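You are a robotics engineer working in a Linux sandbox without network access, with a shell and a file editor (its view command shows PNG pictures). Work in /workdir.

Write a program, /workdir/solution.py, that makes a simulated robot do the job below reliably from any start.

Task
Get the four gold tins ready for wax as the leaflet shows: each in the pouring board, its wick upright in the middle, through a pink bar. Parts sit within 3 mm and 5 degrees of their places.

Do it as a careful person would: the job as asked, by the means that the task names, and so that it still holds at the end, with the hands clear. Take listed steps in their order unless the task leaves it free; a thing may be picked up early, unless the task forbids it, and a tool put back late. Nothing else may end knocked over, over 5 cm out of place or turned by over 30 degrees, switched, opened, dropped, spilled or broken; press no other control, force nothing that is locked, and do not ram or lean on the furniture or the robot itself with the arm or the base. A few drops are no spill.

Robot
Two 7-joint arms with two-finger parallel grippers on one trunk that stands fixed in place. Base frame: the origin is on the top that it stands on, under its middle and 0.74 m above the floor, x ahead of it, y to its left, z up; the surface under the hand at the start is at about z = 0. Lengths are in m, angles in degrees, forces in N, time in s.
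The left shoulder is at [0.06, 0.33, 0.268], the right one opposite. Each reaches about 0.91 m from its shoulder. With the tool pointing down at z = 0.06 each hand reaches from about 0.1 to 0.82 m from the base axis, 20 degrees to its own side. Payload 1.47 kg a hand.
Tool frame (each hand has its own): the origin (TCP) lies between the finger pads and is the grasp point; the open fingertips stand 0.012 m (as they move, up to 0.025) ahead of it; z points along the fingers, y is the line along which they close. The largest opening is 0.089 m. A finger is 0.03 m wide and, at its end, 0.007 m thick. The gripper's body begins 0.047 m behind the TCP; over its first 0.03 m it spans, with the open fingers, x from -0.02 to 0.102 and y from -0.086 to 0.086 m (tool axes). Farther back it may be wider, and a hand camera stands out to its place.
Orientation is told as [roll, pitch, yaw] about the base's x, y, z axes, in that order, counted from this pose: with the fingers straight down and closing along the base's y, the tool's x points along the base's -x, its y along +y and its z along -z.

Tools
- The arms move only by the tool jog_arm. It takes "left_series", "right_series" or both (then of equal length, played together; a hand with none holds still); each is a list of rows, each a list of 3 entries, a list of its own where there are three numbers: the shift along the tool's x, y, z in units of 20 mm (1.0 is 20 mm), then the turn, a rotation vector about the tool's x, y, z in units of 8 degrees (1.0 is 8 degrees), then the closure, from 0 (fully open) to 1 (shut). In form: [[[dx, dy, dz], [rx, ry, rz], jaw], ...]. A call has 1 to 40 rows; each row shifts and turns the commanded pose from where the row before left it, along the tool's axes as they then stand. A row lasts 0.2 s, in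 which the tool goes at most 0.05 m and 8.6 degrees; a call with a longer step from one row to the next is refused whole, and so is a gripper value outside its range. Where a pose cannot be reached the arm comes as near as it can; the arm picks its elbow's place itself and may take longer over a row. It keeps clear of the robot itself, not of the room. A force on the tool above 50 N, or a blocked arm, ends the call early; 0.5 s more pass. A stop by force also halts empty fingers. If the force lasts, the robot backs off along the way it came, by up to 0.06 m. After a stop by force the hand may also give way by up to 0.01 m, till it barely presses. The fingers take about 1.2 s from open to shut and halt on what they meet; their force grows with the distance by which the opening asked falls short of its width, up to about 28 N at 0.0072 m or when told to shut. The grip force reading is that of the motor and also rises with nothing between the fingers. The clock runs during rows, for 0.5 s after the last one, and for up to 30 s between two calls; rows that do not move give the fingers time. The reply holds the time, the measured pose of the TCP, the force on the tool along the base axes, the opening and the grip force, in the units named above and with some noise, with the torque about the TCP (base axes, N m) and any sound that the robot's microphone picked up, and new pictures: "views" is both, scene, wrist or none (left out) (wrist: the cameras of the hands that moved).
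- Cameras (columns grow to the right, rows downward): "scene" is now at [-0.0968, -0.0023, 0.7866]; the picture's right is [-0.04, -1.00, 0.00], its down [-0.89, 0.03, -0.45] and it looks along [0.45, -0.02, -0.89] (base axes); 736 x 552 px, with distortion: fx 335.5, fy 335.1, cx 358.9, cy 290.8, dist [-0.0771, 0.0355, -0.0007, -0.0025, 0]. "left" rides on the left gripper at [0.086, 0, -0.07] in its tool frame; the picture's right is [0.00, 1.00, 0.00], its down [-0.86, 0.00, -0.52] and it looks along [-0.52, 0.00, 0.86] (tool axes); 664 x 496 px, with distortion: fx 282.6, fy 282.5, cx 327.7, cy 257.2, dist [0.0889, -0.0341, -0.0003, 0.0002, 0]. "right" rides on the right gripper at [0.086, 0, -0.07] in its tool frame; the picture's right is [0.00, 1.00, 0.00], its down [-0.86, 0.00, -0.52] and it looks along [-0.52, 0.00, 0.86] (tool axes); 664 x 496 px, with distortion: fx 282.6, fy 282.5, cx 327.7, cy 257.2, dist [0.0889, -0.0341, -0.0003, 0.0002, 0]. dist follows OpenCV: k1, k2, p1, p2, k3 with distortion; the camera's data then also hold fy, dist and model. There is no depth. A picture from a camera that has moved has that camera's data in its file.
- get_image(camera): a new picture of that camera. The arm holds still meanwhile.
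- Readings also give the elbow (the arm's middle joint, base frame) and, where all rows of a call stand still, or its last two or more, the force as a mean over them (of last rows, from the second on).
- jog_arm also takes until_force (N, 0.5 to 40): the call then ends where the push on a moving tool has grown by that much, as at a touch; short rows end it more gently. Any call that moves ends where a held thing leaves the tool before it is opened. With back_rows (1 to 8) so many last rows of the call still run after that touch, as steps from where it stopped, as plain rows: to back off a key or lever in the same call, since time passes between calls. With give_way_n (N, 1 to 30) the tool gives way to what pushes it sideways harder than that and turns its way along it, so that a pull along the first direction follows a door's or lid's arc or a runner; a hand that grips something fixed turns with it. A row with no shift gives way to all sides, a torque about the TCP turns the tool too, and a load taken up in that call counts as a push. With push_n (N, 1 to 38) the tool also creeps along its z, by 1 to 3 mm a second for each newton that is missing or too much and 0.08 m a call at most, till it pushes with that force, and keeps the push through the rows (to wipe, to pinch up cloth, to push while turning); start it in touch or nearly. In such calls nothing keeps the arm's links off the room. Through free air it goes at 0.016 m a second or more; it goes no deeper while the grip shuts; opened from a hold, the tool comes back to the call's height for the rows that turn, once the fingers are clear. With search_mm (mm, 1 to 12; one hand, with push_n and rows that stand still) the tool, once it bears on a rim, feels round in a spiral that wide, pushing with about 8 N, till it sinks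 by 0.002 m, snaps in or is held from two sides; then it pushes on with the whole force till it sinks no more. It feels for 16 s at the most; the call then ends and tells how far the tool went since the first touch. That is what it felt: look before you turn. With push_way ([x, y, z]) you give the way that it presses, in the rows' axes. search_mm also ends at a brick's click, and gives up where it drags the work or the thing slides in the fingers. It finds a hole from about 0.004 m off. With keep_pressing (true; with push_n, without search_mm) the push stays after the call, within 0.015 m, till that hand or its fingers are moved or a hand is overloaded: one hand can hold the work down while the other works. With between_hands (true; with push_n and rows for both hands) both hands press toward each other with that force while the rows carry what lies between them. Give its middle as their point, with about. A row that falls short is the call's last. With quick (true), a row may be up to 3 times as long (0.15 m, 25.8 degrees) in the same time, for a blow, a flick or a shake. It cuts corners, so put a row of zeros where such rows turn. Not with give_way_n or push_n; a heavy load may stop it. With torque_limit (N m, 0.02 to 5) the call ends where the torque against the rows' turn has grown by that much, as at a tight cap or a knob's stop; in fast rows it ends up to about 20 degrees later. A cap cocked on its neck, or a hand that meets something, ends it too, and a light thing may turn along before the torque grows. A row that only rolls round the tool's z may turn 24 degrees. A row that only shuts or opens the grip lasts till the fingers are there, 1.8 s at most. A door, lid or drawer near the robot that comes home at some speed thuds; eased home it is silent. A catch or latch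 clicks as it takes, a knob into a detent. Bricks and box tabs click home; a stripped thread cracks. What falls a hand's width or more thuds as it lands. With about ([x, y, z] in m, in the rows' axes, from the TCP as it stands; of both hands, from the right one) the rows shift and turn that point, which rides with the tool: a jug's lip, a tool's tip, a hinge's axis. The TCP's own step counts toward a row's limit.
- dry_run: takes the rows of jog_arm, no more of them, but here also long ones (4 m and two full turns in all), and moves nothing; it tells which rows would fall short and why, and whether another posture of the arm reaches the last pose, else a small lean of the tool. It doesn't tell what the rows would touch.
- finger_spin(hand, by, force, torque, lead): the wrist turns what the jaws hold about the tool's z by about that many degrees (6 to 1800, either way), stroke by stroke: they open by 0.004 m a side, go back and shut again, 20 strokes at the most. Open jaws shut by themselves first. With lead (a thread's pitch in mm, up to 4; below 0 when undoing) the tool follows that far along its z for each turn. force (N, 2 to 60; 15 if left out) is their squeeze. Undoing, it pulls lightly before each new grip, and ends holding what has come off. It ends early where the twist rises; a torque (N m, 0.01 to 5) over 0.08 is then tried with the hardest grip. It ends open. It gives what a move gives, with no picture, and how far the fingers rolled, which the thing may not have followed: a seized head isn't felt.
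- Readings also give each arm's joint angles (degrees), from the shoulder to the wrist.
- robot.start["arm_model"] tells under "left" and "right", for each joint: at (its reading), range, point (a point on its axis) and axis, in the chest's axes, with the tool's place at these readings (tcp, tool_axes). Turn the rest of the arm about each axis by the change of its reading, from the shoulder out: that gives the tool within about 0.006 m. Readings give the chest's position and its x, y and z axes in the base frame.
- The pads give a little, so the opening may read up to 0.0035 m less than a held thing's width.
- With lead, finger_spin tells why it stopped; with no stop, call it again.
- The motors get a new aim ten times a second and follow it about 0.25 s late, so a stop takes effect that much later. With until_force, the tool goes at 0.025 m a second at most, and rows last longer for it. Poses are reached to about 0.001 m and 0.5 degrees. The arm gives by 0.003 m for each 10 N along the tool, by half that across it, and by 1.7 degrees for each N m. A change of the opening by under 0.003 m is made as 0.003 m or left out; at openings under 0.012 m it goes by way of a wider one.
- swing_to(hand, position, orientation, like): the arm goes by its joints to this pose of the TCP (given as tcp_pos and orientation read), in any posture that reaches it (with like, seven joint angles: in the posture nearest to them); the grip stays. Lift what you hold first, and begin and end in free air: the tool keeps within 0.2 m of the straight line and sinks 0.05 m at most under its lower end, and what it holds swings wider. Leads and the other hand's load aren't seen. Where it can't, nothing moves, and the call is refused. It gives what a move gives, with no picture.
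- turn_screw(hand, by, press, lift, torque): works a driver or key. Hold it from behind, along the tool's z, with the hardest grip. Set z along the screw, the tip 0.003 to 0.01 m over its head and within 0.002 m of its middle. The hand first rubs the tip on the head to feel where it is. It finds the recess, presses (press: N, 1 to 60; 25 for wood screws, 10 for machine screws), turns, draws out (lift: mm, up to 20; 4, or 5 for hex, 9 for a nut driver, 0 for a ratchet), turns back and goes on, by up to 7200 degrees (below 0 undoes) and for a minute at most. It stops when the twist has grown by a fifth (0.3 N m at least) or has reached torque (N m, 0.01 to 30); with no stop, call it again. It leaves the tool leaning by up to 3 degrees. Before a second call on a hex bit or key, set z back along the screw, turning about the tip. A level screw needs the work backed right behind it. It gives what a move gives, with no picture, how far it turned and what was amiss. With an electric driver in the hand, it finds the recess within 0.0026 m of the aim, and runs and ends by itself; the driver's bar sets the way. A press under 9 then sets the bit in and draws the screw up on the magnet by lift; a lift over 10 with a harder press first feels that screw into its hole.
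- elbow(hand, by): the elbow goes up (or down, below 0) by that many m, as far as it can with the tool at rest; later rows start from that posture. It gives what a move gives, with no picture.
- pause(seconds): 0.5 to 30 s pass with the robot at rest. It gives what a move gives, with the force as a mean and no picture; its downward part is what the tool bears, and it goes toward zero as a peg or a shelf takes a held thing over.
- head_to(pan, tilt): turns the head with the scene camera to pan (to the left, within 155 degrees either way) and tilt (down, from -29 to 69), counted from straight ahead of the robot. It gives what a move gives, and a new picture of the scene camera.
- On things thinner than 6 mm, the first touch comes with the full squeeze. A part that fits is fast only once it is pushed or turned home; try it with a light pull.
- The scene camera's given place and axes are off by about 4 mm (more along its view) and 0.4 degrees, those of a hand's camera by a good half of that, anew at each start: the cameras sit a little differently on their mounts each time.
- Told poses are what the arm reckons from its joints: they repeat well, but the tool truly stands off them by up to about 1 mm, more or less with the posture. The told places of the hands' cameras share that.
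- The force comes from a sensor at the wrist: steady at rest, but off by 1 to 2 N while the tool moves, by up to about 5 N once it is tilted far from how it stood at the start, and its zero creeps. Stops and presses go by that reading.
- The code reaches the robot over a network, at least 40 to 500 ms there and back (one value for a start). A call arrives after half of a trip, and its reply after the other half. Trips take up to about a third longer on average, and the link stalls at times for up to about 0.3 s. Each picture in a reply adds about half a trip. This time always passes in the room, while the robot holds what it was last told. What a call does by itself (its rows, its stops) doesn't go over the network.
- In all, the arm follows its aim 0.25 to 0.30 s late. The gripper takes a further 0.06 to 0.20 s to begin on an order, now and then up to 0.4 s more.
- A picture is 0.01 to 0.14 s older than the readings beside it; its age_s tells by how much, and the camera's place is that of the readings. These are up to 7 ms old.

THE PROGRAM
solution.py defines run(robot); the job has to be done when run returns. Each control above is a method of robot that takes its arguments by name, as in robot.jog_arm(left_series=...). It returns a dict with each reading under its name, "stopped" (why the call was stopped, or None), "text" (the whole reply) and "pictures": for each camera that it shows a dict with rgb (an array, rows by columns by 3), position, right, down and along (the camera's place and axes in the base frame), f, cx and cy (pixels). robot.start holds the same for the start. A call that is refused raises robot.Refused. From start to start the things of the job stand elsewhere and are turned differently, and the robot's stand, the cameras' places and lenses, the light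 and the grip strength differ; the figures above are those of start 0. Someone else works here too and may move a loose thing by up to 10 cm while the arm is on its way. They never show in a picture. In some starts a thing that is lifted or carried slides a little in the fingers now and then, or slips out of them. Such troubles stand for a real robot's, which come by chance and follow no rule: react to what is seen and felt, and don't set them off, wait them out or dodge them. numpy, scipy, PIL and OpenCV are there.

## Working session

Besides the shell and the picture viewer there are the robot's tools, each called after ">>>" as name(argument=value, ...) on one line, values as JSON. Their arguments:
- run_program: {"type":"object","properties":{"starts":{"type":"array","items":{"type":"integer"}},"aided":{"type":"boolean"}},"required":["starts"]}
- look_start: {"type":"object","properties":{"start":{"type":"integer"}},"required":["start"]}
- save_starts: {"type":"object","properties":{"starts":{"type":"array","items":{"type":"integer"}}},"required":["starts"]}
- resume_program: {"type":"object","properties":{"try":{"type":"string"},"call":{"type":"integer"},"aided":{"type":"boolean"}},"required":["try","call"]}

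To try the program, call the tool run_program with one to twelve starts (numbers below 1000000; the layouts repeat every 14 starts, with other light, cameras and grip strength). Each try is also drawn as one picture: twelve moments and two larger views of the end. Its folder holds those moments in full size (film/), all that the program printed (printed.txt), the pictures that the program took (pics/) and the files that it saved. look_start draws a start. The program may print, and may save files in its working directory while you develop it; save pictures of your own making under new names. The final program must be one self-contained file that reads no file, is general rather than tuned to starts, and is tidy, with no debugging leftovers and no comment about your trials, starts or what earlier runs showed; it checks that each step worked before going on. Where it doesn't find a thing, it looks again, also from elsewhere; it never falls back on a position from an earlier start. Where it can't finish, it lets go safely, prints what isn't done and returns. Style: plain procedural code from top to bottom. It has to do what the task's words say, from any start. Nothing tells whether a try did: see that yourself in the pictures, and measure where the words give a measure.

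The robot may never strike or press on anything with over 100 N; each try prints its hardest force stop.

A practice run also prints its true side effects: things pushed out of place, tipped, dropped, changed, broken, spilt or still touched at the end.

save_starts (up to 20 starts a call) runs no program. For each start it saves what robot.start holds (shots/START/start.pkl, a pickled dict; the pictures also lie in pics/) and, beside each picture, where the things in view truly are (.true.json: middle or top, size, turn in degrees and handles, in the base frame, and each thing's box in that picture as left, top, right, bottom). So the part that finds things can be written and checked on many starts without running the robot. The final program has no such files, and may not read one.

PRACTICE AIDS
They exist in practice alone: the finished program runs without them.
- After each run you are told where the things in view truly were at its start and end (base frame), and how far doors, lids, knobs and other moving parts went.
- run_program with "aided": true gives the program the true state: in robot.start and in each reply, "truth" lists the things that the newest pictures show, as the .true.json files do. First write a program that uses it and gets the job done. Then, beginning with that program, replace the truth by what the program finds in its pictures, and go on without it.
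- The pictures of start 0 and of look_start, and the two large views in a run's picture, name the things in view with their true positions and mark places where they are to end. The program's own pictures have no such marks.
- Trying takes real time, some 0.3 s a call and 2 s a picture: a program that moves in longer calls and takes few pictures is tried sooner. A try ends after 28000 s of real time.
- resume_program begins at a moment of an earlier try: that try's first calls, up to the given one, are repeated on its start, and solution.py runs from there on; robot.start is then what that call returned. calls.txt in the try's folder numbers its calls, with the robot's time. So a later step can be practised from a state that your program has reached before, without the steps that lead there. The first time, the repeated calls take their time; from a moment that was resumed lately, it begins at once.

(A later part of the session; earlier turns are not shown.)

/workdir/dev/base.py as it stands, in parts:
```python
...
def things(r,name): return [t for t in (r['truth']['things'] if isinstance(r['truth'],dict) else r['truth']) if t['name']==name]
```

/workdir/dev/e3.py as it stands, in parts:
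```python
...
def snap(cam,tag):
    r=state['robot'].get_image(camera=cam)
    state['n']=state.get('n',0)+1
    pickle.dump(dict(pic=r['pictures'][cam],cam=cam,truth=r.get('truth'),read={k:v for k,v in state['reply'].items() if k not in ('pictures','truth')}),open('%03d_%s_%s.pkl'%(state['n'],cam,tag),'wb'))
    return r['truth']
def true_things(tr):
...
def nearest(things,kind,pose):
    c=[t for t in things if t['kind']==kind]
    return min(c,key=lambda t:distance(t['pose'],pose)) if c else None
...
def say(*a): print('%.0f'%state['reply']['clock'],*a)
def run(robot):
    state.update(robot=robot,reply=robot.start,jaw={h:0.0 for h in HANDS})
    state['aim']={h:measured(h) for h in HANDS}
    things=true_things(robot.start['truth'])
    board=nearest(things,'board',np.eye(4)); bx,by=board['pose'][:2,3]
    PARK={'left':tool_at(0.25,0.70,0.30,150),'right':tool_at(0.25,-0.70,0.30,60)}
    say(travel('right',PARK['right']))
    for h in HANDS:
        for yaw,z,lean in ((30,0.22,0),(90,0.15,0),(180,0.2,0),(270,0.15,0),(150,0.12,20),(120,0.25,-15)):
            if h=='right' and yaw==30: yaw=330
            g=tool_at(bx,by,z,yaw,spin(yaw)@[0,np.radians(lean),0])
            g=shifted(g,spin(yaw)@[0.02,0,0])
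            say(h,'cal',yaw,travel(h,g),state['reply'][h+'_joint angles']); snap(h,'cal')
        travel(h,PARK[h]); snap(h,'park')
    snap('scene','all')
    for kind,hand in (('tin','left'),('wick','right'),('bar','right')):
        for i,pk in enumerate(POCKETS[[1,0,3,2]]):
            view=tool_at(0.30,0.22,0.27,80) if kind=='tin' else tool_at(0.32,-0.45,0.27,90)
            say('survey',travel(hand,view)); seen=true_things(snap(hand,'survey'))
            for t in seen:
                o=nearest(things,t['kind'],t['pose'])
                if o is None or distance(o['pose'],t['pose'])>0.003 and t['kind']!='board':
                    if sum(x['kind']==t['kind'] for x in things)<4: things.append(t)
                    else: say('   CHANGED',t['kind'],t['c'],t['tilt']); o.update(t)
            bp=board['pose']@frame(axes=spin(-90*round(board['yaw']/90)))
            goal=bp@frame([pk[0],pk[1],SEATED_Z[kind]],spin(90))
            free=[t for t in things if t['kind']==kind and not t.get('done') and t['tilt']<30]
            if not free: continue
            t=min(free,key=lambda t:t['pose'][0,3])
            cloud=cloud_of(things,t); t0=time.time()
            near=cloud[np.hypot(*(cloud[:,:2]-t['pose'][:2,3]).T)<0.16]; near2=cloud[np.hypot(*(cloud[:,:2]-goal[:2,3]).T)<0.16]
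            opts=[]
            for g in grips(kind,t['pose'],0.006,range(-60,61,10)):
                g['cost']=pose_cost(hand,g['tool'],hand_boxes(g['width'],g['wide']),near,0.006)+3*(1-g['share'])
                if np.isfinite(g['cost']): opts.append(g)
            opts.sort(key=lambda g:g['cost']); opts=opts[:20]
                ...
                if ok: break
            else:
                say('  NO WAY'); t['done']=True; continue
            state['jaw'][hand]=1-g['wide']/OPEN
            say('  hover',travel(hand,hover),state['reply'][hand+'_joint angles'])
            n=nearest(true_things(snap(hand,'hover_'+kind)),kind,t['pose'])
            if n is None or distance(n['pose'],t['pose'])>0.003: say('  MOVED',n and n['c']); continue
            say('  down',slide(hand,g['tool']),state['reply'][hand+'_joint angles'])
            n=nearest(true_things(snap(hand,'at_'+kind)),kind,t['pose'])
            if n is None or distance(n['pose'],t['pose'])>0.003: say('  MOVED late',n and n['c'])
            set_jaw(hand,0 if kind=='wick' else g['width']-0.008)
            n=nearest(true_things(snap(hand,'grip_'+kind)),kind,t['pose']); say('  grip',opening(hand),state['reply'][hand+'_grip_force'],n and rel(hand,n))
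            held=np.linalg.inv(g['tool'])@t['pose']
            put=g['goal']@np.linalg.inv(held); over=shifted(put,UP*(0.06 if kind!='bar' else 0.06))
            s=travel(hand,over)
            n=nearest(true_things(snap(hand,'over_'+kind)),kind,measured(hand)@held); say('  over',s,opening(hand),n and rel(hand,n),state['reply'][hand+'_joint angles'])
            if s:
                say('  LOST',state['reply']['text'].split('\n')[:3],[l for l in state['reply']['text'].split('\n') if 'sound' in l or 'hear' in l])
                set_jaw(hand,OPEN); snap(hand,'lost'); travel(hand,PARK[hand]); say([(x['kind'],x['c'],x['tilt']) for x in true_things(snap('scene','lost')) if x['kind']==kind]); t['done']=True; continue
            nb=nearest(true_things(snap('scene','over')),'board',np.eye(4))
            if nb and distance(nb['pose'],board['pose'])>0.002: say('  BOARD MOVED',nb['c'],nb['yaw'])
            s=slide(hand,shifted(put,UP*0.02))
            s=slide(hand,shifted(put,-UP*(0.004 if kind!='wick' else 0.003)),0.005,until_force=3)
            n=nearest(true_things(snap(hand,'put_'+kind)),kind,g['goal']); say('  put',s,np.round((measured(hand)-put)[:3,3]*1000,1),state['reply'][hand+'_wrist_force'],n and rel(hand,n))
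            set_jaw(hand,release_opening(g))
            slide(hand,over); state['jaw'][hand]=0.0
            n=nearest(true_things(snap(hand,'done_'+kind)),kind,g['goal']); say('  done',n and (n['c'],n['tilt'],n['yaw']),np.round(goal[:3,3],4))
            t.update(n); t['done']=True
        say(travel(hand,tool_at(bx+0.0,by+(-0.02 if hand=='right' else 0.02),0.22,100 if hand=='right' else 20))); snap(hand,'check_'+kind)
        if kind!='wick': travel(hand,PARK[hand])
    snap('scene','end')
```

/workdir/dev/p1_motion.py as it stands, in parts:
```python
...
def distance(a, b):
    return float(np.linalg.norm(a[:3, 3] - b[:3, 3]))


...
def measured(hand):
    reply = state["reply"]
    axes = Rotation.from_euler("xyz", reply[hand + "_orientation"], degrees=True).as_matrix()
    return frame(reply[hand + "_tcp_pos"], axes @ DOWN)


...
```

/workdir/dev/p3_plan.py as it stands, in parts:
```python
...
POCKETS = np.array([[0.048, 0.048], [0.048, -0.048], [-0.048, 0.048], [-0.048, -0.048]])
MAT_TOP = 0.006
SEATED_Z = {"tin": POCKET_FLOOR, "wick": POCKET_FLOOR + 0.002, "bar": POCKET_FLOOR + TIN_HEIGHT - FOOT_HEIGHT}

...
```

View /workdir/runs/005_start0/film.png

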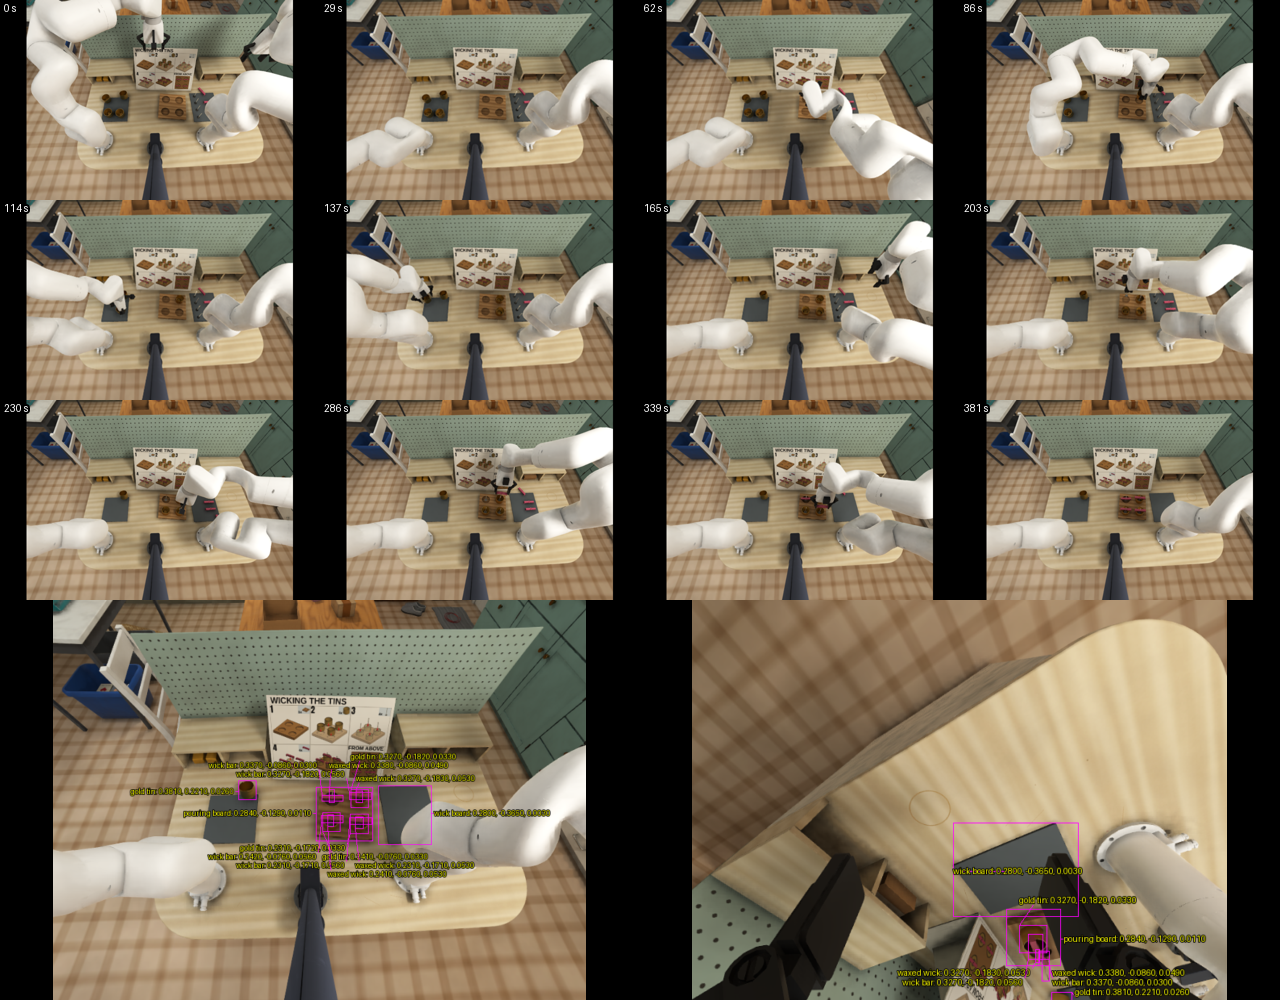

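```bash
cd /workdir; python3 - <<'EOF'
s=open('dev/e3.py').read()
s=s.replace("((30,0.22,0),(90,0.15,0),(180,0.2,0),(270,0.15,0),(150,0.12,20),(120,0.25,-15))","((90,0.15,0),(150,0.14,20),(270,0.18,0))")
s=s.replace("        for i,pk in enumerate(POCKETS[[1,0,3,2]]):\n","        todo=list(POCKETS[[1,0,3,2]]); tries=0\n        while todo and tries<7:\n            pk=todo[0]; tries+=1\n")
s=s.replace("t.update(n); t['done']=True","t.update(n or {}); t['done']=True; todo.pop(0)")
s=s.replace("""            n=nearest(true_things(snap(hand,'at_'+kind)),kind,t['pose'])
            if n is None or distance(n['pose'],t['pose'])>0.003: say('  MOVED late',n and n['c'])
""","")
s=s.replace("""            nb=nearest(true_things(snap('scene','over')),'board',np.eye(4))
""","""            nb=nearest(seen,'board',np.eye(4))
""")
s=s.replace("n=nearest(true_things(snap(hand,'over_'+kind)),kind,measured(hand)@held)","seen=true_things(snap(hand,'over_'+kind)); n=nearest(seen,kind,measured(hand)@held)")
s=s.replace("n=nearest(true_things(snap(hand,'put_'+kind)),kind,g['goal']); say('  put',s,","n=None; say('  put',s and s[:60],")
s=s.replace("if x['kind']==kind]); t['done']=True; continue","if x['kind']==kind]); continue")
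s=s.replace("            for t in seen:\n                o=nearest(things,t['kind'],t['pose'])\n                if o is None or distance(o['pose'],t['pose'])>0.003 and t['kind']!='board':\n                    if sum(x['kind']==t['kind'] for x in things)<4: things.append(t)\n                    else: say('   CHANGED',t['kind'],t['c'],t['tilt']); o.update(t)\n",
"""            for t in seen:
                o=nearest(things,t['kind'],t['pose'])
                if o is None or distance(o['pose'],t['pose'])>0.003:
                    if t['kind']!='board' and sum(x['kind']==t['kind'] for x in things)<4: things.append(t)
                    else:
                        un=[x for x in things if x['kind']==t['kind'] and distance(nearest(seen,x['kind'],x['pose'])['pose'],x['pose'])>0.003]
                        o=nearest([x for x in un if not x.get('done')] or un,t['kind'],t['pose'])
                        say('   CHANGED',t['kind'],o['c'],t['c'],t['tilt']); o.update(t)
""")
s=s.replace("            if not free: continue","            if not free: break")
open('dev/e3.py','w').write(s)
s=open('dev/p3_plan.py').read()
s=s.replace('POCKET_FLOOR + 0.002','POCKET_FLOOR + 0.004')
open('dev/p3_plan.py','w').write(s)
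EOF
cat dev/p1_motion.py dev/p3_plan.py dev/e3.py > solution.py
```

```text
(no output)
```

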